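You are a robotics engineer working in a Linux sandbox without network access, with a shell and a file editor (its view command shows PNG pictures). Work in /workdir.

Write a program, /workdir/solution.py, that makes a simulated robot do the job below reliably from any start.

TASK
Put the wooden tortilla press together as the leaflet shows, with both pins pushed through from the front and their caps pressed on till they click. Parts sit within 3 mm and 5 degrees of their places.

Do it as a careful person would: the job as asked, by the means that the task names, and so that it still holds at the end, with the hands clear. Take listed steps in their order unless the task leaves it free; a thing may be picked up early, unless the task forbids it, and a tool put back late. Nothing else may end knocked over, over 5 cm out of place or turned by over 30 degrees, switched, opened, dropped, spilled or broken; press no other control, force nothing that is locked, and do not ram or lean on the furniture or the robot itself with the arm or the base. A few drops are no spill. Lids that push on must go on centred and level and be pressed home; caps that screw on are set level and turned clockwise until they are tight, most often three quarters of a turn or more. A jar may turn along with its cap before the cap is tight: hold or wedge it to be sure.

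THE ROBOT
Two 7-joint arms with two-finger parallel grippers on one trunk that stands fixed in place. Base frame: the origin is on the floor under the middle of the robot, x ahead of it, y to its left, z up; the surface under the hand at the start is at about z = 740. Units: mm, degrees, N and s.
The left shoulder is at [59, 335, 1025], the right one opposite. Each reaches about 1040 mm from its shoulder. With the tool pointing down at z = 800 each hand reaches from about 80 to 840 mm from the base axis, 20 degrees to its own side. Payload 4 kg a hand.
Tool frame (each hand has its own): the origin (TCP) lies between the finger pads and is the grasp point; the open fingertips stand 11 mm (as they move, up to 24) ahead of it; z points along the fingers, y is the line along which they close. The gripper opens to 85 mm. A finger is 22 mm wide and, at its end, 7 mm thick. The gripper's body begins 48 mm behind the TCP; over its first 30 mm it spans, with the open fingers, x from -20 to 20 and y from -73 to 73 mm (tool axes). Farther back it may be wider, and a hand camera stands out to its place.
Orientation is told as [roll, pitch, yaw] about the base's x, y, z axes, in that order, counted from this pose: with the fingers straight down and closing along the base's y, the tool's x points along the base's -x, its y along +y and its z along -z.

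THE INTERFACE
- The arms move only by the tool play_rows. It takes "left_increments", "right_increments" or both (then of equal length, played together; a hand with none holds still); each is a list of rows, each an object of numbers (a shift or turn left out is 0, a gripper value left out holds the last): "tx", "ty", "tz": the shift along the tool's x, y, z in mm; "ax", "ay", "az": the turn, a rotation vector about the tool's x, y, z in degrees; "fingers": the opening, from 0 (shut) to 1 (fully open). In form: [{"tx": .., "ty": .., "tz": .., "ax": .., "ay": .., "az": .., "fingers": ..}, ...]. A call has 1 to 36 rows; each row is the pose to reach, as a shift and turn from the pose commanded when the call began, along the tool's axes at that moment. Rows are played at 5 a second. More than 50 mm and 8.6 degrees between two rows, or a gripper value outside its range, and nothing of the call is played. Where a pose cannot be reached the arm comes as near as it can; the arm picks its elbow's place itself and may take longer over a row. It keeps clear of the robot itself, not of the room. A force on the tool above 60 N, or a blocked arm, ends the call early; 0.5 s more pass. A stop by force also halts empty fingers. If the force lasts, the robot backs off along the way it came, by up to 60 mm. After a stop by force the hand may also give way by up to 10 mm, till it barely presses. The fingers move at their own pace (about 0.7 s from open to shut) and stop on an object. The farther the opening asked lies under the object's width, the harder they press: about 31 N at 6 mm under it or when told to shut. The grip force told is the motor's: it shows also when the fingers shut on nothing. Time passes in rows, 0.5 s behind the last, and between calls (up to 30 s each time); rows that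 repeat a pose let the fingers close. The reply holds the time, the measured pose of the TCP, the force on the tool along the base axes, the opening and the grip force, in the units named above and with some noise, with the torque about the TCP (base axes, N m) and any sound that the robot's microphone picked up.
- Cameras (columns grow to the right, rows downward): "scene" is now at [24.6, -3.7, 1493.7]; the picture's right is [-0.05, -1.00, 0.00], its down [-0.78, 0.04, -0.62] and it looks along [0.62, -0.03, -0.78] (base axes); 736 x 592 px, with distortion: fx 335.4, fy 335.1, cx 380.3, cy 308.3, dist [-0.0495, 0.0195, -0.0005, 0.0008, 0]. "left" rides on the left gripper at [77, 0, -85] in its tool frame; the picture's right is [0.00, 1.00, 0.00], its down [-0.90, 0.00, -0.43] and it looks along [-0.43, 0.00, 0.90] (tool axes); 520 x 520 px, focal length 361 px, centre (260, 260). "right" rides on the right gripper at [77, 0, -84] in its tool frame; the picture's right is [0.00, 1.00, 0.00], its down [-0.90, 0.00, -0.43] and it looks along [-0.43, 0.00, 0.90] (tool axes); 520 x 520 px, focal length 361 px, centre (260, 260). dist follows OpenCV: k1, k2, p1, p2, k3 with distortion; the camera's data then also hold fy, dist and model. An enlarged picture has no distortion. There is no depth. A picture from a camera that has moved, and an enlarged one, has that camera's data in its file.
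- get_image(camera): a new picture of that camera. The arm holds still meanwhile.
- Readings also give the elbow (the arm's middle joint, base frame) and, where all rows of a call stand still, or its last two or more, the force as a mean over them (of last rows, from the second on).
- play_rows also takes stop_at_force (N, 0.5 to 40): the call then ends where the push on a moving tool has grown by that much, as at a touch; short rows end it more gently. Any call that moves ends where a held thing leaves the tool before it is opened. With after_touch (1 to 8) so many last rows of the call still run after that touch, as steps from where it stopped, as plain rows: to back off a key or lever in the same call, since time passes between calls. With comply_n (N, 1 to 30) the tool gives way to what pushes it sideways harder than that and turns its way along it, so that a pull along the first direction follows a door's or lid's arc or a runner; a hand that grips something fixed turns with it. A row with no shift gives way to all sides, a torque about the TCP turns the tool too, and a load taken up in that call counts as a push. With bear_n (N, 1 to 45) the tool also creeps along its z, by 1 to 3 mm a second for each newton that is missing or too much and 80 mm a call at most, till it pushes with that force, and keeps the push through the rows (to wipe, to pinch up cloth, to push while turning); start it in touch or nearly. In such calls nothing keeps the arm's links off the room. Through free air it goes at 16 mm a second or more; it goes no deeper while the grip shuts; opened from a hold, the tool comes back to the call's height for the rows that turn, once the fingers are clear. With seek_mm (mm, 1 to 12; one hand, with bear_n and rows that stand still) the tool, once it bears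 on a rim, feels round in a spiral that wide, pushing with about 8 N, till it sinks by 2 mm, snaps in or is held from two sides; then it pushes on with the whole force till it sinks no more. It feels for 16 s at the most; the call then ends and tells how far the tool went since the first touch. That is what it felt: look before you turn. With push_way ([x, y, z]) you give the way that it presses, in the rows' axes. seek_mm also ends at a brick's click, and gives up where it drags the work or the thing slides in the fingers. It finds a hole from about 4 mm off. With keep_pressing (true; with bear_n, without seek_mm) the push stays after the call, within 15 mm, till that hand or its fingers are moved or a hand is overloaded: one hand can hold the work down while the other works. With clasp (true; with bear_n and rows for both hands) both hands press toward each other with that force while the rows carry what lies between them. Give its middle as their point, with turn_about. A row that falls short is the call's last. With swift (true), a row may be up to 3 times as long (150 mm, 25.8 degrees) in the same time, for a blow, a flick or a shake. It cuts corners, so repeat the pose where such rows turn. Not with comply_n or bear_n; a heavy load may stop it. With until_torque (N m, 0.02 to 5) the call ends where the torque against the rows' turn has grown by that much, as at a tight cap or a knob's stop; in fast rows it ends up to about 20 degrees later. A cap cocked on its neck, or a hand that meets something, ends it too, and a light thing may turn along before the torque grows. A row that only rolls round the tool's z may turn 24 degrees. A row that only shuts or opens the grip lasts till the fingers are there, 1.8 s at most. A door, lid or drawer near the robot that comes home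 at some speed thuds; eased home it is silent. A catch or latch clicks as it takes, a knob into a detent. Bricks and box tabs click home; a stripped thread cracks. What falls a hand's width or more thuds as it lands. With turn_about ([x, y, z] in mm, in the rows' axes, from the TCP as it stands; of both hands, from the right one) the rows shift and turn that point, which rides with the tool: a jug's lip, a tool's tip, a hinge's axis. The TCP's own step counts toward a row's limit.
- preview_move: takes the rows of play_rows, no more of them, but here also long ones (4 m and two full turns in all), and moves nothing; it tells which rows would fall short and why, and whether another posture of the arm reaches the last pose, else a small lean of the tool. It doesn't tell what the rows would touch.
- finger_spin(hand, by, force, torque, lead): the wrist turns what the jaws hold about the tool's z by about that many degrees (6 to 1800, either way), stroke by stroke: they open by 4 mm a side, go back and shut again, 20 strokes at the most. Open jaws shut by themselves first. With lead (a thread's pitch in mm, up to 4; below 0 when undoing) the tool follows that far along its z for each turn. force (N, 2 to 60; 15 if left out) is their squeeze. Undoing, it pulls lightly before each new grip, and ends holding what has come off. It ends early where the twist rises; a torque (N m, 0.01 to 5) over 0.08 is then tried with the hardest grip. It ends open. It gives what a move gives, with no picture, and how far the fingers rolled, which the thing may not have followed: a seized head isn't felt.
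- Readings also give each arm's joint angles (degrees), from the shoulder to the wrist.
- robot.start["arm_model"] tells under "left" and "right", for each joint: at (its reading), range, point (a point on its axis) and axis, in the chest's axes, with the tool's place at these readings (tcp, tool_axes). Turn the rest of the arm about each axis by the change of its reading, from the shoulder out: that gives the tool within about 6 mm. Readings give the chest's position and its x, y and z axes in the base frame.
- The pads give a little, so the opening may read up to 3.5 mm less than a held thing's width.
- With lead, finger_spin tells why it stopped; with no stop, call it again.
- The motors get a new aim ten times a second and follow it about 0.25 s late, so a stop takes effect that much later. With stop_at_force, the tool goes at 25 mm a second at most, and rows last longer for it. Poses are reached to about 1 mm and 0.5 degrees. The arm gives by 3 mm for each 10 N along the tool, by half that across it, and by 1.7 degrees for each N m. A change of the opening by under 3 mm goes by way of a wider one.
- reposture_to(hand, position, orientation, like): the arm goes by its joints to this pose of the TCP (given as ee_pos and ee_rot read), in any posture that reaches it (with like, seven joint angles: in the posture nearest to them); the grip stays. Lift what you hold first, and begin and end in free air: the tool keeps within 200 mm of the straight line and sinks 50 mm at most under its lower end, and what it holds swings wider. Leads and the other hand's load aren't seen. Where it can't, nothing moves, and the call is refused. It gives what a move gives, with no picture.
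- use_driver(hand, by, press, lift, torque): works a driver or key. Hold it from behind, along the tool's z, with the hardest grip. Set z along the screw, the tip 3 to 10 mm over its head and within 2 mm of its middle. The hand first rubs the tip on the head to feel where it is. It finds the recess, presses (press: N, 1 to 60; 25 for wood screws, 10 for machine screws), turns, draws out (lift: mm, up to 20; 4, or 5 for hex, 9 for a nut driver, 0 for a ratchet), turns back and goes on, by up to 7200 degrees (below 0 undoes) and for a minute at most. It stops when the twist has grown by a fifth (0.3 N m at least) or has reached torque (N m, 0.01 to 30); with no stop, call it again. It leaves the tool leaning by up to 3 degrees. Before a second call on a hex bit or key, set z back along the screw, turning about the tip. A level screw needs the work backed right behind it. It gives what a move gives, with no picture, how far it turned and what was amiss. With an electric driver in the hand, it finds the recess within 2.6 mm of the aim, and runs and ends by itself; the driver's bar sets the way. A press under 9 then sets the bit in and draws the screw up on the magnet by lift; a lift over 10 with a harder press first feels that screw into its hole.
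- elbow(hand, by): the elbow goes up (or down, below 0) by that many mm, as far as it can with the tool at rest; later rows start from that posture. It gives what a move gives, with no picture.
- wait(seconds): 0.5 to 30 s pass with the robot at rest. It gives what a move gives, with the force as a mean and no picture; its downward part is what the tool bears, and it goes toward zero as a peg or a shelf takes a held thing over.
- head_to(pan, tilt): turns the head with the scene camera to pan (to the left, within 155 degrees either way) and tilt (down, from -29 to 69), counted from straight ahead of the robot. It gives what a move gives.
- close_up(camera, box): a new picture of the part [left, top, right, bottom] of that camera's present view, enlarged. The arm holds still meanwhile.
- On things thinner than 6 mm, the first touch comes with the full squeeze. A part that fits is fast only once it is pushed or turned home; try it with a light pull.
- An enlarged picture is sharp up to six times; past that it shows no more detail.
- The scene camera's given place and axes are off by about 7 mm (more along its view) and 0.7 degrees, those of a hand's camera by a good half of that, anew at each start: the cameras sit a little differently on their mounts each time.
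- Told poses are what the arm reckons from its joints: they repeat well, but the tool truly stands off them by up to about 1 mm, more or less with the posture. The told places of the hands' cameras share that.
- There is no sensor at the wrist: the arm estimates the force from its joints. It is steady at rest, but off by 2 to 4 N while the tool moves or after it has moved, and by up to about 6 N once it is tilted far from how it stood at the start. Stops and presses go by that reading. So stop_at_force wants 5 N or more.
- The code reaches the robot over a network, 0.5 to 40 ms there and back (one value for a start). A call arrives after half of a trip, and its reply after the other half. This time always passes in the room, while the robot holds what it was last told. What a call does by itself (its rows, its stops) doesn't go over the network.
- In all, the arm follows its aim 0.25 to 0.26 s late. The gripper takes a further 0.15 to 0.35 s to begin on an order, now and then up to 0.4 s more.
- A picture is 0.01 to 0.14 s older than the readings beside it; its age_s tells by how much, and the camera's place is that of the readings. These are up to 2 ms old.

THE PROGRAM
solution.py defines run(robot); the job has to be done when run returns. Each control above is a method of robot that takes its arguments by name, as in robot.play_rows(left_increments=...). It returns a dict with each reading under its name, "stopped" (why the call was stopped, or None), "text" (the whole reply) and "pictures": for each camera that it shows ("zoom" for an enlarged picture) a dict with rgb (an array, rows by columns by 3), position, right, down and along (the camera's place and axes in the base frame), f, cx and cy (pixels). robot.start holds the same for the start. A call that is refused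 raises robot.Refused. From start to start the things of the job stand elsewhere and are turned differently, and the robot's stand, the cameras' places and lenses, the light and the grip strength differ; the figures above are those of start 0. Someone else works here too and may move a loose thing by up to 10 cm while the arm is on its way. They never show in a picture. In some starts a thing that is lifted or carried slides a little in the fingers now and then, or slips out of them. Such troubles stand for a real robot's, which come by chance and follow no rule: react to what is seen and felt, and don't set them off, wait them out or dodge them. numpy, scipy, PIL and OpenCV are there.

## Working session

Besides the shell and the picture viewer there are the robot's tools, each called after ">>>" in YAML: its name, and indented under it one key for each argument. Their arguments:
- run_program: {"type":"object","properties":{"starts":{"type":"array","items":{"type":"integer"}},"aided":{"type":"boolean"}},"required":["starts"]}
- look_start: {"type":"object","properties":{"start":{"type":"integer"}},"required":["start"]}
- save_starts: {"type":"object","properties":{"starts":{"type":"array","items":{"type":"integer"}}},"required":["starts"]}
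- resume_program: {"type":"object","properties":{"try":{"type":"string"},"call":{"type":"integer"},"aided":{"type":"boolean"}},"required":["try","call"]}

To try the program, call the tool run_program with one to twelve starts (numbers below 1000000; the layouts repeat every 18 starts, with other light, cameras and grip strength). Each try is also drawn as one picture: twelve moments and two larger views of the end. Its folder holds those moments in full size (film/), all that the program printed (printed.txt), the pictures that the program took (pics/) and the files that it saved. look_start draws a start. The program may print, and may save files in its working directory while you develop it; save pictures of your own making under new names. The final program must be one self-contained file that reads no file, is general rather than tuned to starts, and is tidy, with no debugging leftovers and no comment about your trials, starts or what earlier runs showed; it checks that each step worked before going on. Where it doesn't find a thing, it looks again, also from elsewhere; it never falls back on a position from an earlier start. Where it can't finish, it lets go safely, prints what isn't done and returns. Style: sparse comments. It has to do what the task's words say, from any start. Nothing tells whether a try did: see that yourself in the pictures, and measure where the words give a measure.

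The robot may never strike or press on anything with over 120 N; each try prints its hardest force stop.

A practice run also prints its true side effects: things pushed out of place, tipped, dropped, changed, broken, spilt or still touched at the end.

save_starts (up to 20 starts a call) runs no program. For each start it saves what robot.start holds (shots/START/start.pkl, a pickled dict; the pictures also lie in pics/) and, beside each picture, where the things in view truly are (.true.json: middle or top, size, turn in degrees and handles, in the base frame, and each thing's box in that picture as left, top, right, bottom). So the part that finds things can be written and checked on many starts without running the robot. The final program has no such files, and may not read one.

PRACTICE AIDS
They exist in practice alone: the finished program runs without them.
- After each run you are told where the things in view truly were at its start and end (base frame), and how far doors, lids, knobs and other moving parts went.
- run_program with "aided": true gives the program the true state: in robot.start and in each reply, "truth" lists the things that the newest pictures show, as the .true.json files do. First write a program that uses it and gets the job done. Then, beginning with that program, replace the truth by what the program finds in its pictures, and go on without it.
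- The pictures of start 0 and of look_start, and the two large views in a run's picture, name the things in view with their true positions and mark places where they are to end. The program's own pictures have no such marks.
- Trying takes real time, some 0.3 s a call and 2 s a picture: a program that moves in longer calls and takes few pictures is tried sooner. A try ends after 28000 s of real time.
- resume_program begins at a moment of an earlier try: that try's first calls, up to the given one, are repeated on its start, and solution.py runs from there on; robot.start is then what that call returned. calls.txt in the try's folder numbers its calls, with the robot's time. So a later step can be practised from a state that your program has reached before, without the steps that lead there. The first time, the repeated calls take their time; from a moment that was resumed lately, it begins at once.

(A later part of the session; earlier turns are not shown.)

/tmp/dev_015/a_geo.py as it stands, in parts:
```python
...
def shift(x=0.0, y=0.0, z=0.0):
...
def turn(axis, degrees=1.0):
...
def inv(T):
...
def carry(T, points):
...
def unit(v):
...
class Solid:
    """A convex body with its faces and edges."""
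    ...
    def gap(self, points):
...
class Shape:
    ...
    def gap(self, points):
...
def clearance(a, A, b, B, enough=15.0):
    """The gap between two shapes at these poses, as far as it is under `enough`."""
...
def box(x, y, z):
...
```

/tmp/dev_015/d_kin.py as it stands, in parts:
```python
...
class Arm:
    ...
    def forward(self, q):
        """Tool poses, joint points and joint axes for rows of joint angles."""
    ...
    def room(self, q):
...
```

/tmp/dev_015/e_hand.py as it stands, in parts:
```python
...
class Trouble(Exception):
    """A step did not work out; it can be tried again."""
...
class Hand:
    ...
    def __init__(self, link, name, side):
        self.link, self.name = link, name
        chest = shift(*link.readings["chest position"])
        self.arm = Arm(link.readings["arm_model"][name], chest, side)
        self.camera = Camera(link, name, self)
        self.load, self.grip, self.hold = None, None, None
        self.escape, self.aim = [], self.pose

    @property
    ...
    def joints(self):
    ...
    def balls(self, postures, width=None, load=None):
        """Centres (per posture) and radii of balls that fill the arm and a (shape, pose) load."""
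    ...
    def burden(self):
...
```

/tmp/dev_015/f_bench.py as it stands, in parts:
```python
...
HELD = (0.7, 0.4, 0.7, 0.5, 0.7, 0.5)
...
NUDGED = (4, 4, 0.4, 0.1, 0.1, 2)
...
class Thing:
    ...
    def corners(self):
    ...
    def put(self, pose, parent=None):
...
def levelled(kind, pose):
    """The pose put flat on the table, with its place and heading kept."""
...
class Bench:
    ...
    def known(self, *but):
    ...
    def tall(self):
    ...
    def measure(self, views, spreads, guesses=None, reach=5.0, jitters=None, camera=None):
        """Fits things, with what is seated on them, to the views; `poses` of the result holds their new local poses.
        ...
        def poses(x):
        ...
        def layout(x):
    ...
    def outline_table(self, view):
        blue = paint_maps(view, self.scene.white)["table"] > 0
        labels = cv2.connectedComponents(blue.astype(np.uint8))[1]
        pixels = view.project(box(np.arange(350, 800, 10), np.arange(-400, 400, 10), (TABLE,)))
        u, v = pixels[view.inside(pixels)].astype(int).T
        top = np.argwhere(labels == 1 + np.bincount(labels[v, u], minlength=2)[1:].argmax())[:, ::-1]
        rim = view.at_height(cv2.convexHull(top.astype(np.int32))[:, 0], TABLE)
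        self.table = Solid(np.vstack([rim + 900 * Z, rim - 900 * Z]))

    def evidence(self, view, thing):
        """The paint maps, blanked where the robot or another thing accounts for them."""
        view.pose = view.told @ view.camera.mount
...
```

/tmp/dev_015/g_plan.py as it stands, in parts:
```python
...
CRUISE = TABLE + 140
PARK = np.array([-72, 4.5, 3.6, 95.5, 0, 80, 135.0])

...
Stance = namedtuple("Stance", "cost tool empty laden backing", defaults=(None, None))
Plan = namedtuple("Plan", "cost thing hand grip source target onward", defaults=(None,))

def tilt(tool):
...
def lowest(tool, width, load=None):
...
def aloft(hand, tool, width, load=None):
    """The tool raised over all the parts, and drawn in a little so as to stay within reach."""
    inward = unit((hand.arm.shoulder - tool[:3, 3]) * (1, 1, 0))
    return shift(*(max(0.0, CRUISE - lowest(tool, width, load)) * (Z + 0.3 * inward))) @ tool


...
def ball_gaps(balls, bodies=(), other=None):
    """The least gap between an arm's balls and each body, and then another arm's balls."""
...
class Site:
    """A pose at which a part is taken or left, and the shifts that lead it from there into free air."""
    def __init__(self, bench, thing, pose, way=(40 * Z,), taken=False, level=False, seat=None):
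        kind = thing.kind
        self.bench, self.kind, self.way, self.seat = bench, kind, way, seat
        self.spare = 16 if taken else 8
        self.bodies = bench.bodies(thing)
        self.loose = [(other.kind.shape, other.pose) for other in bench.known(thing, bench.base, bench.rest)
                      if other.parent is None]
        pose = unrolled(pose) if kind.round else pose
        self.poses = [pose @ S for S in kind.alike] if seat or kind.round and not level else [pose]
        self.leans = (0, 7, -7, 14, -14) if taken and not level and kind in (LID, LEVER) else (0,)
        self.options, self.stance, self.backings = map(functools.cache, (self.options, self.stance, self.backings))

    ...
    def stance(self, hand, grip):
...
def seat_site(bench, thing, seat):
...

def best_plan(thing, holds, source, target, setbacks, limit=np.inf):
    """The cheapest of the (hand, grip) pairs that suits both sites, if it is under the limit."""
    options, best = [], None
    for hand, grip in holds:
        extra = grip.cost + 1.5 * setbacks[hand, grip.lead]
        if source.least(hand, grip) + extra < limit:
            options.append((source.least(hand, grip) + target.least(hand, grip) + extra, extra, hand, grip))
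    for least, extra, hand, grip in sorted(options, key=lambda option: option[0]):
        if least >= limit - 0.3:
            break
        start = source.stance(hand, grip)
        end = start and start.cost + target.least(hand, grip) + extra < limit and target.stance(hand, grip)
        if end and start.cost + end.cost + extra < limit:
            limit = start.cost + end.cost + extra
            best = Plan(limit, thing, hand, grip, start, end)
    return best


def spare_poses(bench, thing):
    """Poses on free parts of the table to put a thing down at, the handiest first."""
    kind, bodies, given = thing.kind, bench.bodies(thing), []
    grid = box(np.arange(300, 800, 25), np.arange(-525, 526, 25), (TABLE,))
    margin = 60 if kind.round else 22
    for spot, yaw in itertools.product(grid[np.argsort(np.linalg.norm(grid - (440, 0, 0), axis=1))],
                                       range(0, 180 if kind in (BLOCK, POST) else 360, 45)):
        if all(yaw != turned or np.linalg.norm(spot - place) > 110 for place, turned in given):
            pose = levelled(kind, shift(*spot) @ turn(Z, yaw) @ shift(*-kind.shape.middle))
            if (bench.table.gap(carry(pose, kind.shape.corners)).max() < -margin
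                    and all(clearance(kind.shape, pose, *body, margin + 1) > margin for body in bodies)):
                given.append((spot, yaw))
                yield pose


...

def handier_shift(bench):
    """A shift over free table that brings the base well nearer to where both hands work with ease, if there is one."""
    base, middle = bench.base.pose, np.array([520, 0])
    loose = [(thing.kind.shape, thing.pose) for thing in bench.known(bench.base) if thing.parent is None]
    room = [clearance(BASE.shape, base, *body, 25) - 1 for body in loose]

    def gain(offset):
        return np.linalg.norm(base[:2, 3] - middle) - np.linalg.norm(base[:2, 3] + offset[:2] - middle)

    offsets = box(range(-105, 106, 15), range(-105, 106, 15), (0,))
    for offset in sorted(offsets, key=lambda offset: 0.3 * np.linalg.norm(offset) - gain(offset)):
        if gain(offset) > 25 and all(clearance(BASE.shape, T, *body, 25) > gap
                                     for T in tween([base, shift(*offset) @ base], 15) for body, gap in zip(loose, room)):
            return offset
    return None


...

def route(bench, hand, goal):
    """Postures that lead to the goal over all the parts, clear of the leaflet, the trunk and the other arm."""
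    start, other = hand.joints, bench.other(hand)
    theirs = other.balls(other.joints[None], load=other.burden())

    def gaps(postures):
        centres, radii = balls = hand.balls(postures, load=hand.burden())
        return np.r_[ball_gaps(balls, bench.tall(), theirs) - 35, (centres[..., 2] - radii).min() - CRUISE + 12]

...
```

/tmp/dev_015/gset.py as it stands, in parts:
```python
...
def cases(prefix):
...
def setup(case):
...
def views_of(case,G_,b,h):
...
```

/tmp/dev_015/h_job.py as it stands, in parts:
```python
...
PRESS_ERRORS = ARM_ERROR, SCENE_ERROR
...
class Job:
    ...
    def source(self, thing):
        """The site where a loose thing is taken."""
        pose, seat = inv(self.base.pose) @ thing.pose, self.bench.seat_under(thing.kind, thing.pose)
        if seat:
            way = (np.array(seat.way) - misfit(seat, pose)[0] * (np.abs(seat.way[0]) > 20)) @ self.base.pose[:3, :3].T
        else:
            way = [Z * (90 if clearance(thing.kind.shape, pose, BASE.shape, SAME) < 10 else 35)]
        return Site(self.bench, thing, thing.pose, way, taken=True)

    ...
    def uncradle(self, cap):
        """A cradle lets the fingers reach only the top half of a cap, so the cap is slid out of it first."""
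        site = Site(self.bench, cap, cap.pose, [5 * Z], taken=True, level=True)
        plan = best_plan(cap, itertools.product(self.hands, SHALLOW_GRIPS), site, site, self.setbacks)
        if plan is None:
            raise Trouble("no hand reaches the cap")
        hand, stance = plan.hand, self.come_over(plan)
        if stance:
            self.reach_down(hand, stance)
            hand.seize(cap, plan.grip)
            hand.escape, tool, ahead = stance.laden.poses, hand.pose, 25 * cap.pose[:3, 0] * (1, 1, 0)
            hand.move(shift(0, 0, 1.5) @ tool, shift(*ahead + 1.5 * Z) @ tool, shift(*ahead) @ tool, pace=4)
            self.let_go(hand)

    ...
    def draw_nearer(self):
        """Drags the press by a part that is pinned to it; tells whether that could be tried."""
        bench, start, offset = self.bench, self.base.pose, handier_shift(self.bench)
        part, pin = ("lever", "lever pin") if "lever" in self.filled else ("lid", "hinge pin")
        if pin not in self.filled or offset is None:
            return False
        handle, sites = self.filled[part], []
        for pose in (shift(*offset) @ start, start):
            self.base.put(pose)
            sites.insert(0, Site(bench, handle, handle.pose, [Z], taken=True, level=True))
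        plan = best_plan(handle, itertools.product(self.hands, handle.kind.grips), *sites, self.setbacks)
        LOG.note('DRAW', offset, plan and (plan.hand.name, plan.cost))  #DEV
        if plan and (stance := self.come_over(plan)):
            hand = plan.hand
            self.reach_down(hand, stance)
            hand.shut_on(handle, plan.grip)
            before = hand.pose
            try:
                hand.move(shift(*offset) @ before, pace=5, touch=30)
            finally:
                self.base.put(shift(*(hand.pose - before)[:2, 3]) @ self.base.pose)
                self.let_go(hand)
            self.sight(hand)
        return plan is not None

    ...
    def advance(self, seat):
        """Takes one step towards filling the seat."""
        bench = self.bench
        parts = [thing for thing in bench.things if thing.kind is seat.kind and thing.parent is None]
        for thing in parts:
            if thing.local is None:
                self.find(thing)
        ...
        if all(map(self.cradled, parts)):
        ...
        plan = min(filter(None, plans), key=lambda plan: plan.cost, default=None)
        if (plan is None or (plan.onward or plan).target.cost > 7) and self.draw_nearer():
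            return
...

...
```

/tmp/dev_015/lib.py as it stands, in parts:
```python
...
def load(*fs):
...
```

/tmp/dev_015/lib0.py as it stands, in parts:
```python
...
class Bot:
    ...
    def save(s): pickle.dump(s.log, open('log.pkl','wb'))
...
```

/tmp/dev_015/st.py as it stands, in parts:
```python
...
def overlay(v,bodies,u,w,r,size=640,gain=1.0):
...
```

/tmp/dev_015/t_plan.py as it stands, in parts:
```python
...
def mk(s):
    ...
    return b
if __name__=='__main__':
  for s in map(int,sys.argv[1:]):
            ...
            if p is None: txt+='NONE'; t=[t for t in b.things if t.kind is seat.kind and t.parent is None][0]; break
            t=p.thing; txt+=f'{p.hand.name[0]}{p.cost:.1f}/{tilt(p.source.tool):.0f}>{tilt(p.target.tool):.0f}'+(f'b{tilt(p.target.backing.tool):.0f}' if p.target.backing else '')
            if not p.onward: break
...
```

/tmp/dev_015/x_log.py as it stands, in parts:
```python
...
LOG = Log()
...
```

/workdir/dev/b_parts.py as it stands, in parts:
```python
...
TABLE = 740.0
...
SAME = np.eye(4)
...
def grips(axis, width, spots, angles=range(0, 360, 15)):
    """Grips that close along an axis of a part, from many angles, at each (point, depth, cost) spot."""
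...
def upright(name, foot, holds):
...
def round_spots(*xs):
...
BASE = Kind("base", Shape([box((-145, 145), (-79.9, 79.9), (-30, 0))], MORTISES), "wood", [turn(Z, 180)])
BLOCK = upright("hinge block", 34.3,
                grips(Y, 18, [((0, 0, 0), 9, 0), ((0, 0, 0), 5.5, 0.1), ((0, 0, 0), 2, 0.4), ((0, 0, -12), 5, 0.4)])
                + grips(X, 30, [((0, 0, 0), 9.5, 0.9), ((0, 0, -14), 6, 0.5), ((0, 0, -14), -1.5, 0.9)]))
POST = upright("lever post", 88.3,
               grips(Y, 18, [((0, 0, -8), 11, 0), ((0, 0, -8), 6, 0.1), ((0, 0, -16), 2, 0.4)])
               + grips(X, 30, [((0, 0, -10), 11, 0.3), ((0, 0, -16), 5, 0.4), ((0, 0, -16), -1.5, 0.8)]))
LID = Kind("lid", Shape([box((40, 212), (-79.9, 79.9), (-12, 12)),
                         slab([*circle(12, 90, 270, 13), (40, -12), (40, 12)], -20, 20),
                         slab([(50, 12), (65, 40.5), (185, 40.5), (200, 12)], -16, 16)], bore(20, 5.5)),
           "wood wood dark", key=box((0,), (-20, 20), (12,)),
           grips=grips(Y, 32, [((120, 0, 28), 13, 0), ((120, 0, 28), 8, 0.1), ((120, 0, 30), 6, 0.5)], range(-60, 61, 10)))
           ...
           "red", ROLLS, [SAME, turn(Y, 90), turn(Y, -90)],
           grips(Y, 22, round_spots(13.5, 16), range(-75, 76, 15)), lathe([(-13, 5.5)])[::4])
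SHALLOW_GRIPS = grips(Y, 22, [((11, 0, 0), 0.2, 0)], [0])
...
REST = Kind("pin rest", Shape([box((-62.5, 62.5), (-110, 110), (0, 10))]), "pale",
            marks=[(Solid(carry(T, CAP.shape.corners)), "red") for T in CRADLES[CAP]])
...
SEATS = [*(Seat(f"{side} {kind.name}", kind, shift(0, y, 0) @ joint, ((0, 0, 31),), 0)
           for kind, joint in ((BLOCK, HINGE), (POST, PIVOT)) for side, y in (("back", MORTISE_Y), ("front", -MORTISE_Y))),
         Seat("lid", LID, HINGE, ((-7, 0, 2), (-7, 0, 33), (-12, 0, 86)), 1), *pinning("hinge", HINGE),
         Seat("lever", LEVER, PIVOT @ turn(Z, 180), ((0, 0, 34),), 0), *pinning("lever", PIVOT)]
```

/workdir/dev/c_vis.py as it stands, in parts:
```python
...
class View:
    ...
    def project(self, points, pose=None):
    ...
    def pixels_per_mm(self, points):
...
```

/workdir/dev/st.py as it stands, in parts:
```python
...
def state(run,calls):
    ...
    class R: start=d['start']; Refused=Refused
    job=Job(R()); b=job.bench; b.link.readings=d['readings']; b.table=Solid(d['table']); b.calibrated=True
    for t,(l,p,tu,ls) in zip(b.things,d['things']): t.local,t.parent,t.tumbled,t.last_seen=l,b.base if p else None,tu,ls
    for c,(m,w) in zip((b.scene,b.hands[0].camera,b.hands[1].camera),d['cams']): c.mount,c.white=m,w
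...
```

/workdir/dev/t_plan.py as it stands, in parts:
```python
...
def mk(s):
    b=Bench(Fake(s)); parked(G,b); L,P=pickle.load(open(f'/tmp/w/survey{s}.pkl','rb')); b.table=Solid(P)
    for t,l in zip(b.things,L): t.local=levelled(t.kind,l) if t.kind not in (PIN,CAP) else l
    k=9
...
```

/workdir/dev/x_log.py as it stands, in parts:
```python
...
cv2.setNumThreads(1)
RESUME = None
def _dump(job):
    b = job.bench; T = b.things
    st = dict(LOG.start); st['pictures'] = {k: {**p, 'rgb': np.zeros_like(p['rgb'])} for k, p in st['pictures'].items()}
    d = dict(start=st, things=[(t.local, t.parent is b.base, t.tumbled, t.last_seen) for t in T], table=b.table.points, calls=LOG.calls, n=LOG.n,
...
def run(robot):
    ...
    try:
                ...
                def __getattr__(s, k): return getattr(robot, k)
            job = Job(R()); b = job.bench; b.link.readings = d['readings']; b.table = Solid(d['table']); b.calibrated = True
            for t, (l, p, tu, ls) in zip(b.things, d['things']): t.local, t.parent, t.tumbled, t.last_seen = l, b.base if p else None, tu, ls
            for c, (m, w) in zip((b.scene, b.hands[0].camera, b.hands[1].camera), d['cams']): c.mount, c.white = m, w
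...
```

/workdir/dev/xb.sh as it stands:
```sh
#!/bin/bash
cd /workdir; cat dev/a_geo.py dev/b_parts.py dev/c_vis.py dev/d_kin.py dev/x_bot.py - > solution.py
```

```bash
cd /workdir/dev; export PYTHONPATH=$PYTHONPATH:.; python3 - <<'E'
s=open('g_plan.py').read()
# aloft
s=s.replace('''    """The tool raised over all the parts, and drawn in a little so as to stay within reach."""
    inward = unit((hand.arm.shoulder - tool[:3, 3]) * (1, 1, 0))
    return shift(*(max(0.0, CRUISE - lowest(tool, width, load)) * (Z + 0.3 * inward))) @ tool
''','''    """The tool raised over all the parts and drawn in: to the shoulder, or with a load away from the table's edges."""
    inward = ((hand.hub if load else hand.arm.shoulder) - tool[:3, 3]) * (1, 1, 0)
    inward /= max(np.linalg.norm(inward), 100)
    return shift(*(max(0.0, CRUISE - lowest(tool, width, load)) * (Z + 0.35 * inward))) @ tool
''')
s=s.replace('''        self.poses = [pose @ S for S in kind.alike] if seat or kind.round and not level else [pose]
''','''        self.poses = [pose] if (level if kind.round else taken) else [pose @ S for S in kind.alike]
''')
s=s.replace('''Plan = namedtuple("Plan", "cost thing hand grip source target onward", defaults=(None,))''','''Plan = namedtuple("Plan", "cost thing hand grip source target onward")''')
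a=s.index('def best_plan'); b=s.index('def handier_shift')
s=s[:a]+'''def best_plan(thing, holds, source, goals, setbacks):
    """The cheapest move with one of the (hand, grip) pairs to one of the (site, plan from there on) goals."""
    options, best = [], None
    for hand, grip in holds:
        for site, onward in goals if source.least(hand, grip) < np.inf else ():
            extra = grip.cost + 1.5 * setbacks[hand, grip.lead] + (onward.cost + REGRIP if onward else 0)
            options.append((source.least(hand, grip) + site.least(hand, grip) + extra, extra, hand, grip, site, onward))
    for least, extra, hand, grip, site, onward in sorted(options, key=lambda option: option[0]):
        limit = best.cost if best else np.inf
        if least >= limit - 0.3:
            break
        start = source.stance(hand, grip)
        end = start and start.cost + site.least(hand, grip) + extra < limit and site.stance(hand, grip)
        if end and start.cost + end.cost + extra < limit:
            best = Plan(start.cost + end.cost + extra, thing, hand, grip, start, end, onward)
    return best


def spare_poses(bench, thing, lying=SAME):
    """Poses on free parts of the table to put a thing down at, the handiest first."""
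    kind, bodies, given = thing.kind, bench.bodies(thing), []
    grid = box(np.arange(300, 800, 25), np.arange(-525, 526, 25), (TABLE,))
    half = kind in (BLOCK, POST) and lying[2, 2] > 0.7
    flat = levelled(kind, lying)
    flat = shift(*-carry(flat, kind.shape.middle) * (1, 1, 0)) @ flat
    for spot, yaw in itertools.product(grid[np.argsort(np.linalg.norm(grid - (440, 0, 0), axis=1))],
                                       range(0, 180 if half else 360, 45)):
        if all(yaw != turned or np.linalg.norm(spot - place) > 110 for place, turned in given):
            pose, margin = shift(*spot[:2]) @ turn(Z, yaw) @ flat, 60 if kind.round else 22
            if (bench.table.gap(carry(pose, kind.shape.corners)).max() < -margin
                    and bench.table.gap(spot) < -90
                    and all(clearance(kind.shape, pose, *body, margin + 1) > margin for body in bodies)):
                given.append((spot, yaw))
                yield pose


def plan_transfer(bench, thing, source, target, setbacks):
    """The first move on a thing's way to the target: straight there, or to where it can be gripped better.

    A fallen thing may have to be turned as it lies before it can be set upright.
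    """
    holds, goals = list(itertools.product(bench.hands, thing.kind.grips)), [(target, None)]
    best = best_plan(thing, holds, source, goals, setbacks)
    fallen = not thing.kind.round and abs(thing.pose[2, 2]) < 0.7
    for layer, lying in enumerate([SAME, thing.pose][:1 + fallen]):
        if best and best.cost < 9 + 6 * layer or not any(source.stance(*hold) for hold in holds):
            break
        onwards = ((pose, best_plan(thing, holds, Site(bench, thing, pose, taken=True, level=True), goals, setbacks))
                   for pose in itertools.islice(spare_poses(bench, thing, lying), 60))
        stations = ((Site(bench, thing, pose, level=True), onward) for pose, onward in onwards if onward)
        goals = goals + list(itertools.islice(stations, 20))
        best = best_plan(thing, holds, source, goals, setbacks)
    return best


'''+s[b:]
s=s.replace('''PARK = np.array(''','''REGRIP = 3.0
PARK = np.array(''')
a=s.index('def route(')
s=s[:a]+'''def connect(start, goal, free):
    """Postures that join two others by free straight steps: a tree grows from each end till they meet."""
    chance, trees = np.random.default_rng(0), [[[start]], [[goal]]]
    for spread in np.linspace(4, 50, 1500):
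        aim = start + (goal - start) * chance.uniform() + chance.normal(0, spread, 7) * (1, 0.7, 1, 0.7, 1, 0.7, 1)
        paths = [min(tree, key=lambda path: np.linalg.norm(path[-1] - aim)) for tree in trees]
        reached = [free(aim, aim) and free(path[-1], aim) for path in paths]
        if all(reached):
            return paths[0] + [aim] + paths[1][::-1]
        for tree, path in itertools.compress(zip(trees, paths), reached):
            tree.append(path + [aim])
    return None


def route(bench, hand, goal):
    """Postures that lead to the goal over all the parts, clear of the leaflet, the trunk and the other arm.

    If it can be done, a load is carried low and well inside the table's edges.
    """
    start, other = hand.joints, bench.other(hand)
    theirs = other.balls(other.joints[None], load=other.burden())

    def gaps(postures):
        centres, radii = balls = hand.balls(postures, load=hand.burden())
        out = [*ball_gaps(balls, bench.tall(), theirs) - 35, (centres[..., 2] - radii).min() - CRUISE + 12]
        if hand.load:
            middle = (hand.arm.forward(postures)[0] @ hand.load.local @ np.r_[hand.load.kind.shape.middle, 1])[:, :3]
            out += [-130 - bench.table.gap(middle).max(), CRUISE + 120 - middle[:, 2].max()]
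        return np.array(out)

    def free(a, b):
        return hand.arm.room(b).min() > 2 and (gaps(np.linspace(a, b, int(np.abs(b - a).max() / 3) + 2)) >= wanted).all()

    def swings(a, b):
        path = hand.arm.forward(np.linspace(a, b, 15))[0][:, :3, 3]
        off = np.linalg.norm(path - np.linspace(path[0], path[-1], 15), axis=1).max()
        if off < 170 and path[:, 2].min() > min(path[0, 2], path[-1, 2]) - 35:
            return [b]
        return swings(a, (a + b) / 2) + swings((a + b) / 2, b)

    hard = len(bench.tall()) + 2
    if gaps(goal[None])[hard - 2] < -35:
        raise Trouble(f"the {other.name} arm is in the way")
    wanted = np.minimum(0, gaps(np.array([start, goal])) - 5)
    for slack in (0, 60, np.inf) if hand.load else (0,):
        wanted[hard:] -= slack
        if stops := [start, goal] if free(start, goal) else connect(start, goal, free):
            out, at = [], 0
            while at < len(stops) - 1:
                ahead = next(i for i in range(len(stops) - 1, at, -1) if i == at + 1 or free(stops[at], stops[i]))
                out, at = out + swings(stops[at], stops[ahead]), ahead
            return out
    raise Trouble(f"the {hand.name} arm has no free way")
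'''
open('g_plan.py','w').write(s)

s=open('e_hand.py').read()
s=s.replace('''        self.escape, self.aim = [], self.pose
''','''        self.escape, self.aim, self.hub = [], self.pose, None
''')
open('e_hand.py','w').write(s)
s=open('f_bench.py').read()
s=s.replace('''        self.table = Solid(np.vstack([rim + 900 * Z, rim - 900 * Z]))
''','''        self.table = Solid(np.vstack([rim + 900 * Z, rim - 900 * Z]))
        for hand in self.hands:
            hand.hub = np.array([rim[:, 0].min() + 200, 0.6 * hand.arm.shoulder[1], TABLE])
''')
open('f_bench.py','w').write(s)
s=open('b_parts.py').read()
s=s.replace('''grips(Y, 22, round_spots(13.5, 16), range(-75, 76, 15)), lathe''','''grips(Y, 22, [*round_spots(13.5, 16), ((6, 0, 0), 1, 1.2)], range(-75, 76, 15)), lathe''')
open('b_parts.py','w').write(s)
s=open('h_job.py').read()
s=s.replace("SHALLOW_GRIPS), site, site, self.setbacks)","SHALLOW_GRIPS), site, [(site, None)], self.setbacks)")
s=s.replace('''            sites.insert(0, Site(bench, handle, handle.pose, [Z], taken=True, level=True))
        plan = best_plan(handle, itertools.product(self.hands, handle.kind.grips), *sites, self.setbacks)
''','''            sites.append(Site(bench, handle, handle.pose, [Z], taken=True, level=True))
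        holds = itertools.product(self.hands, handle.kind.grips)
        plan = best_plan(handle, holds, sites[1], [(sites[0], None)], self.setbacks)
''')
s=s.replace('''            way = [Z * (90 if clearance(thing.kind.shape, pose, BASE.shape, SAME) < 10 else 35)]
''','''            tops = [other.corners[:, 2].max() for other in self.bench.known(thing, self.bench.leaflet)
                    if clearance(thing.kind.shape, thing.pose, other.kind.shape, other.pose, 50) < 50]
            way = [Z * max(35, max(tops, default=0) + 8 - thing.corners[:, 2].min())]
''')
s=s.replace('''        if (plan is None or (plan.onward or plan).target.cost > 7) and self.draw_nearer():''','''        if (plan is None or last_move(plan).target.cost > 7) and self.draw_nearer():''')
open('h_job.py','w').write(s)
s=open('g_plan.py').read()
s=s.replace('''def spare_poses(''','''def last_move(plan):
    return last_move(plan.onward) if plan.onward else plan


def spare_poses(''',1)
open('g_plan.py','w').write(s)
for f in ('st.py','t_plan.py'):
    s=open(f).read()
    s=s.replace("b.calibrated=True\n","b.calibrated=True; hubs(b)\n").replace("b.table=Solid(P)\n","b.table=Solid(P); hubs(b)\n"); open(f,'w').write(s)
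s=open('x_log.py').read()
s=s.replace("RESUME = None\n","RESUME = None\ndef hubs(b):\n    for h in b.hands: h.hub = np.array([b.table.points[:, 0].min() + 200, 0.6 * h.arm.shoulder[1], TABLE])\n").replace("b.calibrated = True\n","b.calibrated = True; hubs(b)\n")
open('x_log.py','w').write(s)
E
python3 -c "
import pickle; o=pickle.load(open('/tmp/w/slide0.pkl','rb')); print(len(o), o[-1]['ci'])"; cat /tmp/s0.txt /tmp/s1.txt
```

```text
54 54
```

```bash
cd /workdir/dev; export PYTHONPATH=$PYTHONPATH:.; cat > t_fall.py <<'E'
from t_plan import *
LOG.note=lambda *a:None
def chain(job,b,t,seat):
    txt=''
    for rep in range(4):
        p=plan_transfer(b,t,job.source(t),seat_site(b,t,seat),Counter())
        if p is None: return txt+'NONE'
        txt+=f'{p.hand.name[0]}{p.cost:.1f}/{tilt(p.source.tool):.0f}>{tilt(p.target.tool):.0f} '
        if not p.onward: return txt
        t.put(p.target.tool@inv(p.grip.pose))
    return txt+'LOOP'
def sample(seed):
    rng=np.random.default_rng(seed); s=rng.integers(18); b=mk(s); k=rng.choice([0,1,2,3,0,1,2,3,4,5,6,7,8,9])
    job=Job.__new__(Job); job.bench,job.base,job.hands=b,b.base,b.hands; b.calibrated=True
    for seat in SEATS[:k+1]:
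        free=[t for t in b.things if t.kind is seat.kind and t.parent is None]; t=free[rng.integers(len(free))]
        if seat is not SEATS[k]: t.put(b.base.pose@seat.pose,b.base)
    kind=t.kind; a=t.middle; e=(b.base.pose@seat.pose)[:3,3]
    for i in range(500):
        f=0 if rng.random()<.6 else rng.random(); p=a+(e-a)*f+rng.normal(0,40,3)
        lying=kind.lyings[rng.integers(len(kind.lyings))]@kind.alike[rng.integers(len(kind.alike))]
        pose=levelled(kind,shift(*p)@turn(Z,rng.uniform(0,360))@lying@shift(*-kind.shape.middle)); on='table'
        for o in b.known(t):
            if o.kind in (BASE,REST,LID) and o.kind.shape.solids[0].gap(carry(inv(o.pose),[[p[0],p[1],o.middle[2]-(14 if o.kind is LID else 0)]]))[0]<0:
                z=carry(o.pose,o.kind.shape.solids[0].points)[:,2].max(); pose=shift(0,0,z-carry(pose,kind.shape.corners)[:,2].min())@pose; on=o.kind.name
        gaps=[(clearance(kind.shape,shift(0,0,16*(on!='table'))@pose,o.kind.shape,o.pose,40) if o.kind.name==on else clearance(kind.shape,pose,o.kind.shape,o.pose,40),o.kind.name) for o in b.known(t)]
        if min(gaps)[0]>0 and b.table.gap(p[None]*(1,1,0)+TABLE*Z)[0]<-10: break
    t.put(pose); t.tumbled=True
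    return job,b,t,seat,f'{seed} L{s} {seat.name} on {on} at {t.middle.round()} up {pose[2,:3].round(0)+0} gap {min(gaps)[0]:.0f} {min(gaps)[1]}:'
if __name__=='__main__':
  for seed in eval(sys.argv[1]):
    job,b,t,seat,txt=sample(seed); t0=time.time(); print(txt,chain(job,b,t,seat),f'({time.time()-t0:.0f}s)',flush=True)
E
sleep 480; python3 -c "
import pickle; o=pickle.load(open('/tmp/w/slide0.pkl','rb')); print(len(o), o[-1]['ci'])"; cat /tmp/s0.txt /tmp/s1.txt
```

```text
167 130
```

```bash
cd /workdir/dev; sleep 240; cat > /tmp/an.py <<'E'
import pickle,numpy as np
np.set_printoptions(precision=2,suppress=True,linewidth=200)
D=[r for i in (0,1) for r in pickle.load(open(f'/tmp/w/slide{i}.pkl','rb'))]
def support(F,tol=.6,floor=.15,miss=1.,sw=1.,cap=1.):
    tot=[]
    for P in F['pts']:
        hit=(np.abs(P[:,0])<np.maximum(tol,1/P[:,2]))*np.minimum(1,2*P[:,1]); w=floor+np.minimum(np.hypot(P[:,3],P[:,4]),cap)
        tot.append((w*(hit-miss*(1-hit))).sum())
    return tot[0]+sw*tot[1]
def share(F):
    P=np.vstack(F['pts']); return ((np.abs(P[:,0])<np.maximum(.5,1/P[:,2]))*np.minimum(1,2*P[:,1])).sum()/max(len(P),15)
def ev(score,name,verbose=False):
    res={}
    for r in D:
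        F=max(enumerate(r['F']),key=lambda p:score(p[1],p[0]))[1]
        res.setdefault((r['kind'].split()[-1],min(r['scen'],1)),[]).append(F['err']>2.5)
        if verbose and F['err']>2.5 and r['scen']!=1: print('  ',r['run'],r['pics'],r['kind'],r['scen'],r['d'].round(1),'err',round(F['err'],1),'firm err',round(r['F'][0]['err'],1),F['step'].round(1))
    print(name.ljust(28),' '.join(f'{k[0]}{k[1]}:{sum(v)}/{len(v)}' for k,v in sorted(res.items())),'TOT',[sum(sum(v) for k,v in res.items() if k[1]==s) for s in (0,1)])
if __name__=='__main__':
    ev(lambda F,i:-F['err'],'oracle'); ev(lambda F,i:-i,'firm')
    ev(lambda F,i:share(F)-.15*(i>0),'share')
    for miss in (0.3,.6,1):
      for pen in (3,6,10):
        ev(lambda F,i:support(F,miss=miss)-pen*(i>0),f'sup miss{miss} pen{pen}')
E
cat /tmp/s0.txt /tmp/s1.txt; python3 /tmp/an.py
```

```text
oracle                       block0:0/55 block1:1/60 cap0:0/36 cap1:1/38 lever0:0/16 lever1:1/18 lid0:0/19 lid1:0/20 pin0:0/43 pin1:0/43 post0:0/45 post1:2/47 TOT [np.int64(0), np.int64(5)]
firm                         block0:0/55 block1:59/60 cap0:0/36 cap1:34/38 lever0:0/16 lever1:16/18 lid0:0/19 lid1:19/20 pin0:0/43 pin1:40/43 post0:0/45 post1:47/47 TOT [np.int64(0), np.int64(215)]
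share                        block0:4/55 block1:11/60 cap0:5/36 cap1:12/38 lever0:4/16 lever1:9/18 lid0:0/19 lid1:0/20 pin0:3/43 pin1:6/43 post0:3/45 post1:10/47 TOT [np.int64(19), np.int64(48)]
sup miss0.3 pen3             block0:7/55 block1:12/60 cap0:6/36 cap1:11/38 lever0:9/16 lever1:11/18 lid0:0/19 lid1:0/20 pin0:4/43 pin1:5/43 post0:7/45 post1:9/47 TOT [np.int64(33), np.int64(48)]
sup miss0.3 pen6             block0:7/55 block1:13/60 cap0:5/36 cap1:12/38 lever0:8/16 lever1:11/18 lid0:0/19 lid1:0/20 pin0:4/43 pin1:5/43 post0:7/45 post1:9/47 TOT [np.int64(31), np.int64(50)]
sup miss0.3 pen10            block0:7/55 block1:14/60 cap0:5/36 cap1:12/38 lever0:8/16 lever1:11/18 lid0:0/19 lid1:0/20 pin0:4/43 pin1:5/43 post0:7/45 post1:9/47 TOT [np.int64(31), np.int64(51)]
sup miss0.6 pen3             block0:7/55 block1:12/60 cap0:6/36 cap1:11/38 lever0:9/16 lever1:11/18 lid0:0/19 lid1:0/20 pin0:5/43 pin1:5/43 post0:6/45 post1:8/47 TOT [np.int64(33), np.int64(47)]
sup miss0.6 pen6             block0:7/55 block1:12/60 cap0:6/36 cap1:11/38 lever0:9/16 lever1:11/18 lid0:0/19 lid1:0/20 pin0:4/43 pin1:5/43 post0:6/45 post1:8/47 TOT [np.int64(32), np.int64(47)]
sup miss0.6 pen10            block0:7/55 block1:13/60 cap0:5/36 cap1:12/38 lever0:8/16 lever1:11/18 lid0:0/19 lid1:0/20 pin0:4/43 pin1:5/43 post0:6/45 post1:8/47 TOT [np.int64(30), np.int64(49)]
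sup miss1 pen3               block0:7/55 block1:12/60 cap0:8/36 cap1:11/38 lever0:9/16 lever1:11/18 lid0:0/19 lid1:0/20 pin0:5/43 pin1:5/43 post0:6/45 post1:7/47 TOT [np.int64(35), np.int64(46)]
sup miss1 pen6               block0:7/55 block1:12/60 cap0:8/36 cap1:11/38 lever0:9/16 lever1:11/18 lid0:0/19 lid1:0/20 pin0:4/43 pin1:5/43 post0:6/45 post1:7/47 TOT [np.int64(34), np.int64(46)]
sup miss1 pen10              block0:7/55 block1:12/60 cap0:5/36 cap1:11/38 lever0:8/16 lever1:11/18 lid0:0/19 lid1:0/20 pin0:4/43 pin1:5/43 post0:6/45 post1:7/47 TOT [np.int64(30), np.int64(46)]
```

```bash
cd /workdir/dev; cat /tmp/s0.txt /tmp/s1.txt; cat > /tmp/an2.py <<'E'
import sys; sys.path.insert(0,'/tmp')
from an import *
for r in D:
    if r['scen']==1: continue
    sc=[support(F,miss=.6) for F in r['F']]; i=int(np.argmax(np.array(sc)-6*(np.arange(len(sc))>0))); F=r['F'][i]; F0=r['F'][0]
    if F['err']>2.5 or r['scen']==2: print(r['run'][2:],r['pics'][0],r['kind'][-5:],r['scen'],r['d'].round(0),'err %.1f firm %.1f'%(F['err'],F0['err']),F['step'][[0,2,4]].round(1),'sup %.0f vs %.0f'%(sc[i],sc[0]),'h %.0f/%.0f'%(support(F,miss=.6,sw=0),support(F0,miss=.6,sw=0)),'sh %.2f %.2f'%(share(F),share(F0)),'ag',np.round([a[0] for a in F['agree']],2),np.round([a[0] for a in F0['agree']],2))
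E
python3 /tmp/an2.py
```

```text
Traceback (most recent call last):
  File "/tmp/an2.py", line 2, in <module>
    from an import *
  File "/tmp/an.py", line 3, in <module>
    D=[r for i in (0,1) for r in pickle.load(open(f'/tmp/w/slide{i}.pkl','rb'))]
                                 ~~~~~~~~~~~^^^^^^^^^^^^^^^^^^^^^^^^^^^^^^^^^^^
EOFError: Ran out of input
```

```bash
cd /workdir/dev; sleep 45; cat /tmp/s0.txt /tmp/s1.txt; python3 /tmp/an2.py
```

```text
4_start1 112  post 0 [ 2. -0.  1.] err 2.5 firm 1.0 [1.8 1.1 0.3] sup 83 vs 66 h 15/4 sh 0.94 0.82 ag [0.57 0.51] [0.6  0.61]
4_start11 428 cap 0 [-1.  2.  1.] err 6.9 firm 0.1 [-3.6  3.7  5.8] sup 0 vs -37 h 21/-8 sh 0.34 0.03 ag [ 0.99 -1.  ] [ 1. -1.]
4_start13 152 block 2 [-6.  0.  2.] err 6.8 firm 6.0 [ 1.9 -0.1 -2.5] sup 22 vs 3 h 14/4 sh 0.52 0.34 ag [0.8  0.81] [0.79 0.86]
4_start2 164 lid 2 [1. 0. 4.] err 1.6 firm 3.2 [0.4 5.2 0.2] sup 513 vs 258 h 186/42 sh 0.86 0.55 ag [0.73 0.89] [0.73 0.88]
4_start2 243 pin 0 [-0. -2. -0.] err 4.7 firm 0.9 [-2.   1.8  3.1] sup 69 vs 56 h 53/58 sh 0.90 0.89 ag [0.85 0.  ] [0.84 0.  ]
4_start2 322 lever 0 [-1. -1.  1.] err 2.8 firm 1.0 [-0.8  2.2  0.3] sup 199 vs 192 h 98/82 sh 0.69 0.61 ag [0.96 0.97] [0.93 0.97]
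4_start4 061 block 0 [-2.  0.  1.] err 2.8 firm 0.3 [ 1.9  0.1 -5.2] sup 29 vs 16 h 18/14 sh 0.91 0.78 ag [0.94 0.35] [0.94 0.53]
4_start5 058 block 0 [ 0.  0. -1.] err 3.7 firm 0.1 [-4.4  3.1  5.3] sup 32 vs 20 h 23/15 sh 0.90 0.81 ag [0.88 0.75] [0.87 0.73]
4_start6 299 pin 0 [ 0.  1. -1.] err 2.8 firm 0.8 [ 1.6 -1.5 -0.6] sup 69 vs 34 h 34/17 sh 0.93 0.76 ag [0.94 0.51] [0.94 0.46]
4_start8 131  post 0 [2. 0. 1.] err 2.7 firm 1.2 [2.  1.  0.3] sup 75 vs 62 h 4/-6 sh 0.88 0.76 ag [0.4  0.88] [0.5  0.96]
4_start9 108 block 2 [ 3. -0.  2.] err 2.8 firm 2.8 [0.1 0.1 0.1] sup 46 vs 46 h -3/-3 sh 0.75 0.75 ag [0.84 0.59] [0.84 0.59]
5_start10 292 cap 0 [0. 0. 0.] err 3.5 firm 0.0 [-1.6  0.1  6.8] sup 24 vs 4 h 21/-3 sh 0.77 0.42 ag [0.79 0.  ] [0.73 0.  ]
5_start10 300 cap 0 [ 1. -1.  0.] err 2.5 firm 0.1 [ 2.6  0.7 -5.8] sup 24 vs 2 h 19/1 sh 0.88 0.39 ag [0.82 0.  ] [0.81 0.  ]
5_start12 117  post 2 [ 2.  0. -4.] err 2.3 firm 4.3 [ 0.7 -2.8 -0.2] sup 96 vs 55 h 32/13 sh 0.94 0.77 ag [0.61 0.81] [0.58 0.75]
5_start12 121  post 2 [ 2. -0. -4.] err 2.3 firm 4.5 [ 1.4 -2.7 -0.6] sup 83 vs 59 h 32/24 sh 0.94 0.76 ag [0.67 0.91] [0.62 0.83]
5_start13 158  post 0 [-2. -0.  2.] err 3.0 firm 0.3 [-0.6  2.9  0.2] sup 97 vs 81 h 6/8 sh 0.82 0.73 ag [0.85 0.91] [0.84 0.92]
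5_start13 326 lever 0 [-1. -0.  1.] err 3.5 firm 0.8 [-1.   3.1  0.2] sup 162 vs 118 h 66/21 sh 0.62 0.47 ag [0.92 0.97] [0.92 0.96]
5_start13 329 lever 0 [-1. -0.  1.] err 3.1 firm 0.8 [-1.1  2.5  0.2] sup 187 vs 129 h 74/24 sh 0.66 0.51 ag [0.91 0.97] [0.9  0.96]
5_start14 087 block 0 [ 0. -1.  0.] err 11.8 firm 0.2 [  1.3   5.6 -15.7] sup 21 vs 7 h 13/10 sh 0.84 0.41 ag [0.84 0.86] [0.88 0.83]
5_start15 306 lever 2 [-1. -0.  4.] err 2.9 firm 4.0 [-0.8  4.5 -1.5] sup 192 vs 55 h 106/-10 sh 0.73 0.44 ag [0.79 0.96] [0.8  0.96]
5_start15 310 lever 2 [-2. -0.  4.] err 2.8 firm 4.5 [-0.8  4.  -1.3] sup 174 vs 53 h 94/-3 sh 0.71 0.45 ag [0.81 0.96] [0.8  0.97]
5_start15 388 cap 2 [-2. -0.  3.] err 1.0 firm 3.3 [-1.8  3.8 -0. ] sup 17 vs 8 h 45/40 sh 0.48 0.40 ag [0.54 0.  ] [0.52 0.  ]
5_start16 120 block 0 [-2. -0.  1.] err 2.5 firm 0.2 [-2.4  1.9  1. ] sup 55 vs 22 h 22/24 sh 0.99 0.77 ag [0.87 0.57] [0.87 0.19]
5_start16 303 cap 0 [-1. -2.  1.] err 2.5 firm 0.1 [-2.1 -0.5  6.1] sup 8 vs -2 h 19/17 sh 0.38 0.30 ag [ 0.83 -0.99] [ 0.75 -0.99]
4_start1 264 lever 0 [-1. -0.  2.] err 3.2 firm 1.1 [-0.2  2.5  0.4] sup 199 vs 181 h 78/66 sh 0.73 0.64 ag [0.99 0.97] [0.99 0.97]
4_start13 116 block 2 [-5.  0. 11.] err 14.1 firm 12.3 [-0.5  4.6  9.7] sup 15 vs -17 h 10/-0 sh 0.62 0.26 ag [0.77 0.49] [0.63 0.19]
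4_start13 216 block 0 [1. 0. 1.] err 10.2 firm 0.1 [ 0.3 10.4 -2. ] sup 31 vs -10 h 5/3 sh 0.72 0.25 ag [0.86 0.67] [0.88 0.38]
4_start2 191 pin 0 [0. 1. 1.] err 2.9 firm 0.4 [-1.1  3.  -0.3] sup 38 vs 24 h 38/24 sh 0.96 0.88 ag [0.89 0.  ] [0.89 0.  ]
4_start2 351 pin 0 [ 1. -0.  0.] err 4.3 firm 0.4 [ 0.2  2.1 -1.2] sup 49 vs 4 h 46/6 sh 0.99 0.74 ag [0.87 0.  ] [0.87 0.  ]
4_start2 450 cap 0 [-0. -0.  2.] err 4.9 firm 0.1 [-0.2  9.1 -9.6] sup -3 vs -37 h 17/-6 sh 0.29 0.04 ag [ 0.87 -1.  ] [ 0.73 -1.  ]
4_start4 338 cap 2 [-5. -0.  2.] err 8.8 firm 5.5 [  1.3   1.1 -14.2] sup 18 vs -11 h 22/-9 sh 0.47 0.30 ag [0.8 1. ] [0.75 0.8 ]
4_start5 086 block 0 [2. 0. 0.] err 3.0 firm 0.1 [-1.2  1.   4.4] sup 34 vs 1 h 26/1 sh 0.91 0.65 ag [0.88 0.83] [0.9  0.82]
5_start0 053 block 2 [ 0. -1. 19.] err 1.6 firm 19.0 [-2.7 20.5  3. ] sup 62 vs -7 h 11/10 sh 0.84 0.44 ag [0.81 0.75] [0.12 0.34]
5_start0 302 lever 0 [0. 0. 0.] err 4.5 firm 0.5 [0.4 4.  0.3] sup 148 vs 130 h 39/50 sh 0.61 0.68 ag [0.96 0.96] [0.97 0.96]
5_start10 413 cap 0 [ 0. -0. -0.] err 3.0 firm 0.0 [ 2.1  0.5 -6.6] sup 26 vs 20 h 19/19 sh 0.92 0.82 ag [0.79 0.  ] [0.8 0. ]
5_start12 268 lever 0 [-0. -0.  3.] err 4.8 firm 0.3 [0.2 4.6 0.1] sup 119 vs 41 h 41/23 sh 0.75 0.56 ag [0.97 0.97] [0.98 0.97]
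5_start12 271 lever 0 [0. 0. 2.] err 6.2 firm 0.4 [0.2 5.6 0.3] sup 113 vs 45 h 37/7 sh 0.76 0.54 ag [0.96 0.96] [0.97 0.97]
5_start13 084 block 2 [-1. -0. 18.] err 3.1 firm 17.7 [ 0.2 17.1  2.1] sup 65 vs 1 h 11/-1 sh 0.91 0.42 ag [0.81 0.85] [0.19 0.48]
5_start13 484 cap 0 [-3. -1. -1.] err 3.1 firm 0.0 [-0.5  3.7 -1.4] sup 31 vs -14 h 0/-11 sh 0.69 0.23 ag [0.72 0.86] [0.79 0.85]
5_start14 113  post 0 [ 1.  0. -0.] err 4.3 firm 0.3 [-3.1  4.2  1.4] sup 43 vs 11 h 23/3 sh 0.84 0.44 ag [0.82 0.53] [0.84 0.55]
5_start14 165  post 0 [ 1.  0. -0.] err 4.7 firm 0.4 [-1.3  4.2 -0.4] sup 29 vs 13 h 17/10 sh 0.62 0.46 ag [0.89 0.63] [0.87 0.66]
5_start14 168  post 0 [ 1. -0.  0.] err 5.3 firm 0.4 [-0.2  4.9 -1.2] sup 24 vs 11 h 13/9 sh 0.54 0.41 ag [0.84 0.19] [0.83 0.  ]
5_start14 308 lever 0 [1. 0. 1.] err 3.1 firm 0.2 [ 1.   1.6 -0.7] sup 43 vs 4 h 23/3 sh 0.74 0.53 ag [0.99 0.96] [0.99 0.96]
5_start14 311 lever 0 [ 1. -0.  1.] err 2.6 firm 0.2 [ 1.1  2.1 -0.1] sup 54 vs 12 h 28/3 sh 0.90 0.63 ag [0.99 0.95] [0.99 0.96]
5_start16 056 block 0 [-1. -0. -0.] err 2.6 firm 0.1 [-2.9  1.7  1.2] sup 54 vs 4 h 21/1 sh 0.97 0.59 ag [0.85 0.01] [ 0.83 -0.2 ]
5_start16 249 pin 0 [-1. -1.  1.] err 3.8 firm 0.7 [-0.9  1.2 -1.3] sup 45 vs 37 h 41/39 sh 0.96 0.90 ag [0.89 0.  ] [0.89 0.  ]
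```

```bash
cd /workdir/dev; export PYTHONPATH=$PYTHONPATH:.; cat > /tmp/v1.py <<'E'
from gset import *
C=pickle.load(open('/tmp/w/cases.pkl','rb')); LOG.pics=False; LOG.note=lambda *a:None
z=[]
for a in sys.argv[1:]:
    run,pic=a.split(':')
    c,g=next((c,g) for c in C for g in c['g'] if c['run']==run and g['pics'][0]==pic)
    job,b,h,t,seat=setup(c); vs=views_of(c,g,b,h)
    b.base.local=b.measure(vs,{b.base:NUDGED},None,5,PRESS_ERRORS).poses[b.base]
    f=b.measure(vs,{b.base:NUDGED,t:HELD},None,5,PRESS_ERRORS); print(a,f.hits[:,1].round(),f.count[:,1],f.x[6:12],f.x[12:24],g['tilt'])
    for v,(pose,bodies) in zip(vs,f.layout(f.x)):
        v.pose=pose; u,w=v.project(carry(bodies[1][1],t.kind.shape.middle)).astype(int); r=int(max(40,1.25*t.kind.shape.radius*v.pixels_per_mm(t.middle))); r=min(r,u,w,v.size[0]-u,v.size[1]-w)
        z.append(overlay(v,[bodies[1]],u,w,r,380,1.6))
save(z,4)
E
python3 /tmp/v1.py 015_start14:087 014_start13:216 014_start13:116 014_start13:152 015_start14:113 015_start12:271
```

```text
015_start14:087 [12. 12.] [21. 18.] [ 0.13 -0.03  0.1   0.01  0.08  0.02] [ 0.08  0.04 -0.02 -0.    0.01  0.   -0.7  -0.38 -0.51  0.01 -0.02 -0.02] 0.0
014_start13:216 [10.  3.] [30. 35.] [ 0.09 -0.02  0.03  0.01  0.04 -0.  ] [-0.05  0.03 -0.04 -0.   -0.   -0.    0.32  0.56 -0.3  -0.01  0.01 -0.01] 180.0
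014_start13:116 [16.  2.] [40. 30.] [ 0.  0. -0.  0.  0.  0.] [-0.04  0.07 -0.09 -0.   -0.   -0.    0.36  0.35 -0.05 -0.01  0.01 -0.02] 93.0
014_start13:152 [10.  7.] [23. 39.] [-0.07 -0.01 -0.08  0.   -0.06  0.  ] [-0.01 -0.08 -0.04  0.01 -0.   -0.   -0.17  0.26 -0.05 -0.01 -0.    0.  ] 179.0
015_start14:113 [15. 37.] [76. 42.] [ 0.04 -0.05  0.03  0.05  0.06 -0.  ] [ 0.04 -0.03 -0.01  0.    0.    0.    0.2  -0.73 -0.35  0.02  0.   -0.03] 0.0
015_start12:271 [48. 79.] [119. 155.] [-0.05 -0.21  0.32 -0.02  0.02  0.21] [ 0.13  0.02 -0.04 -0.    0.01  0.   -0.15 -0.33 -0.55  0.01 -0.01 -0.  ] 1.0
```

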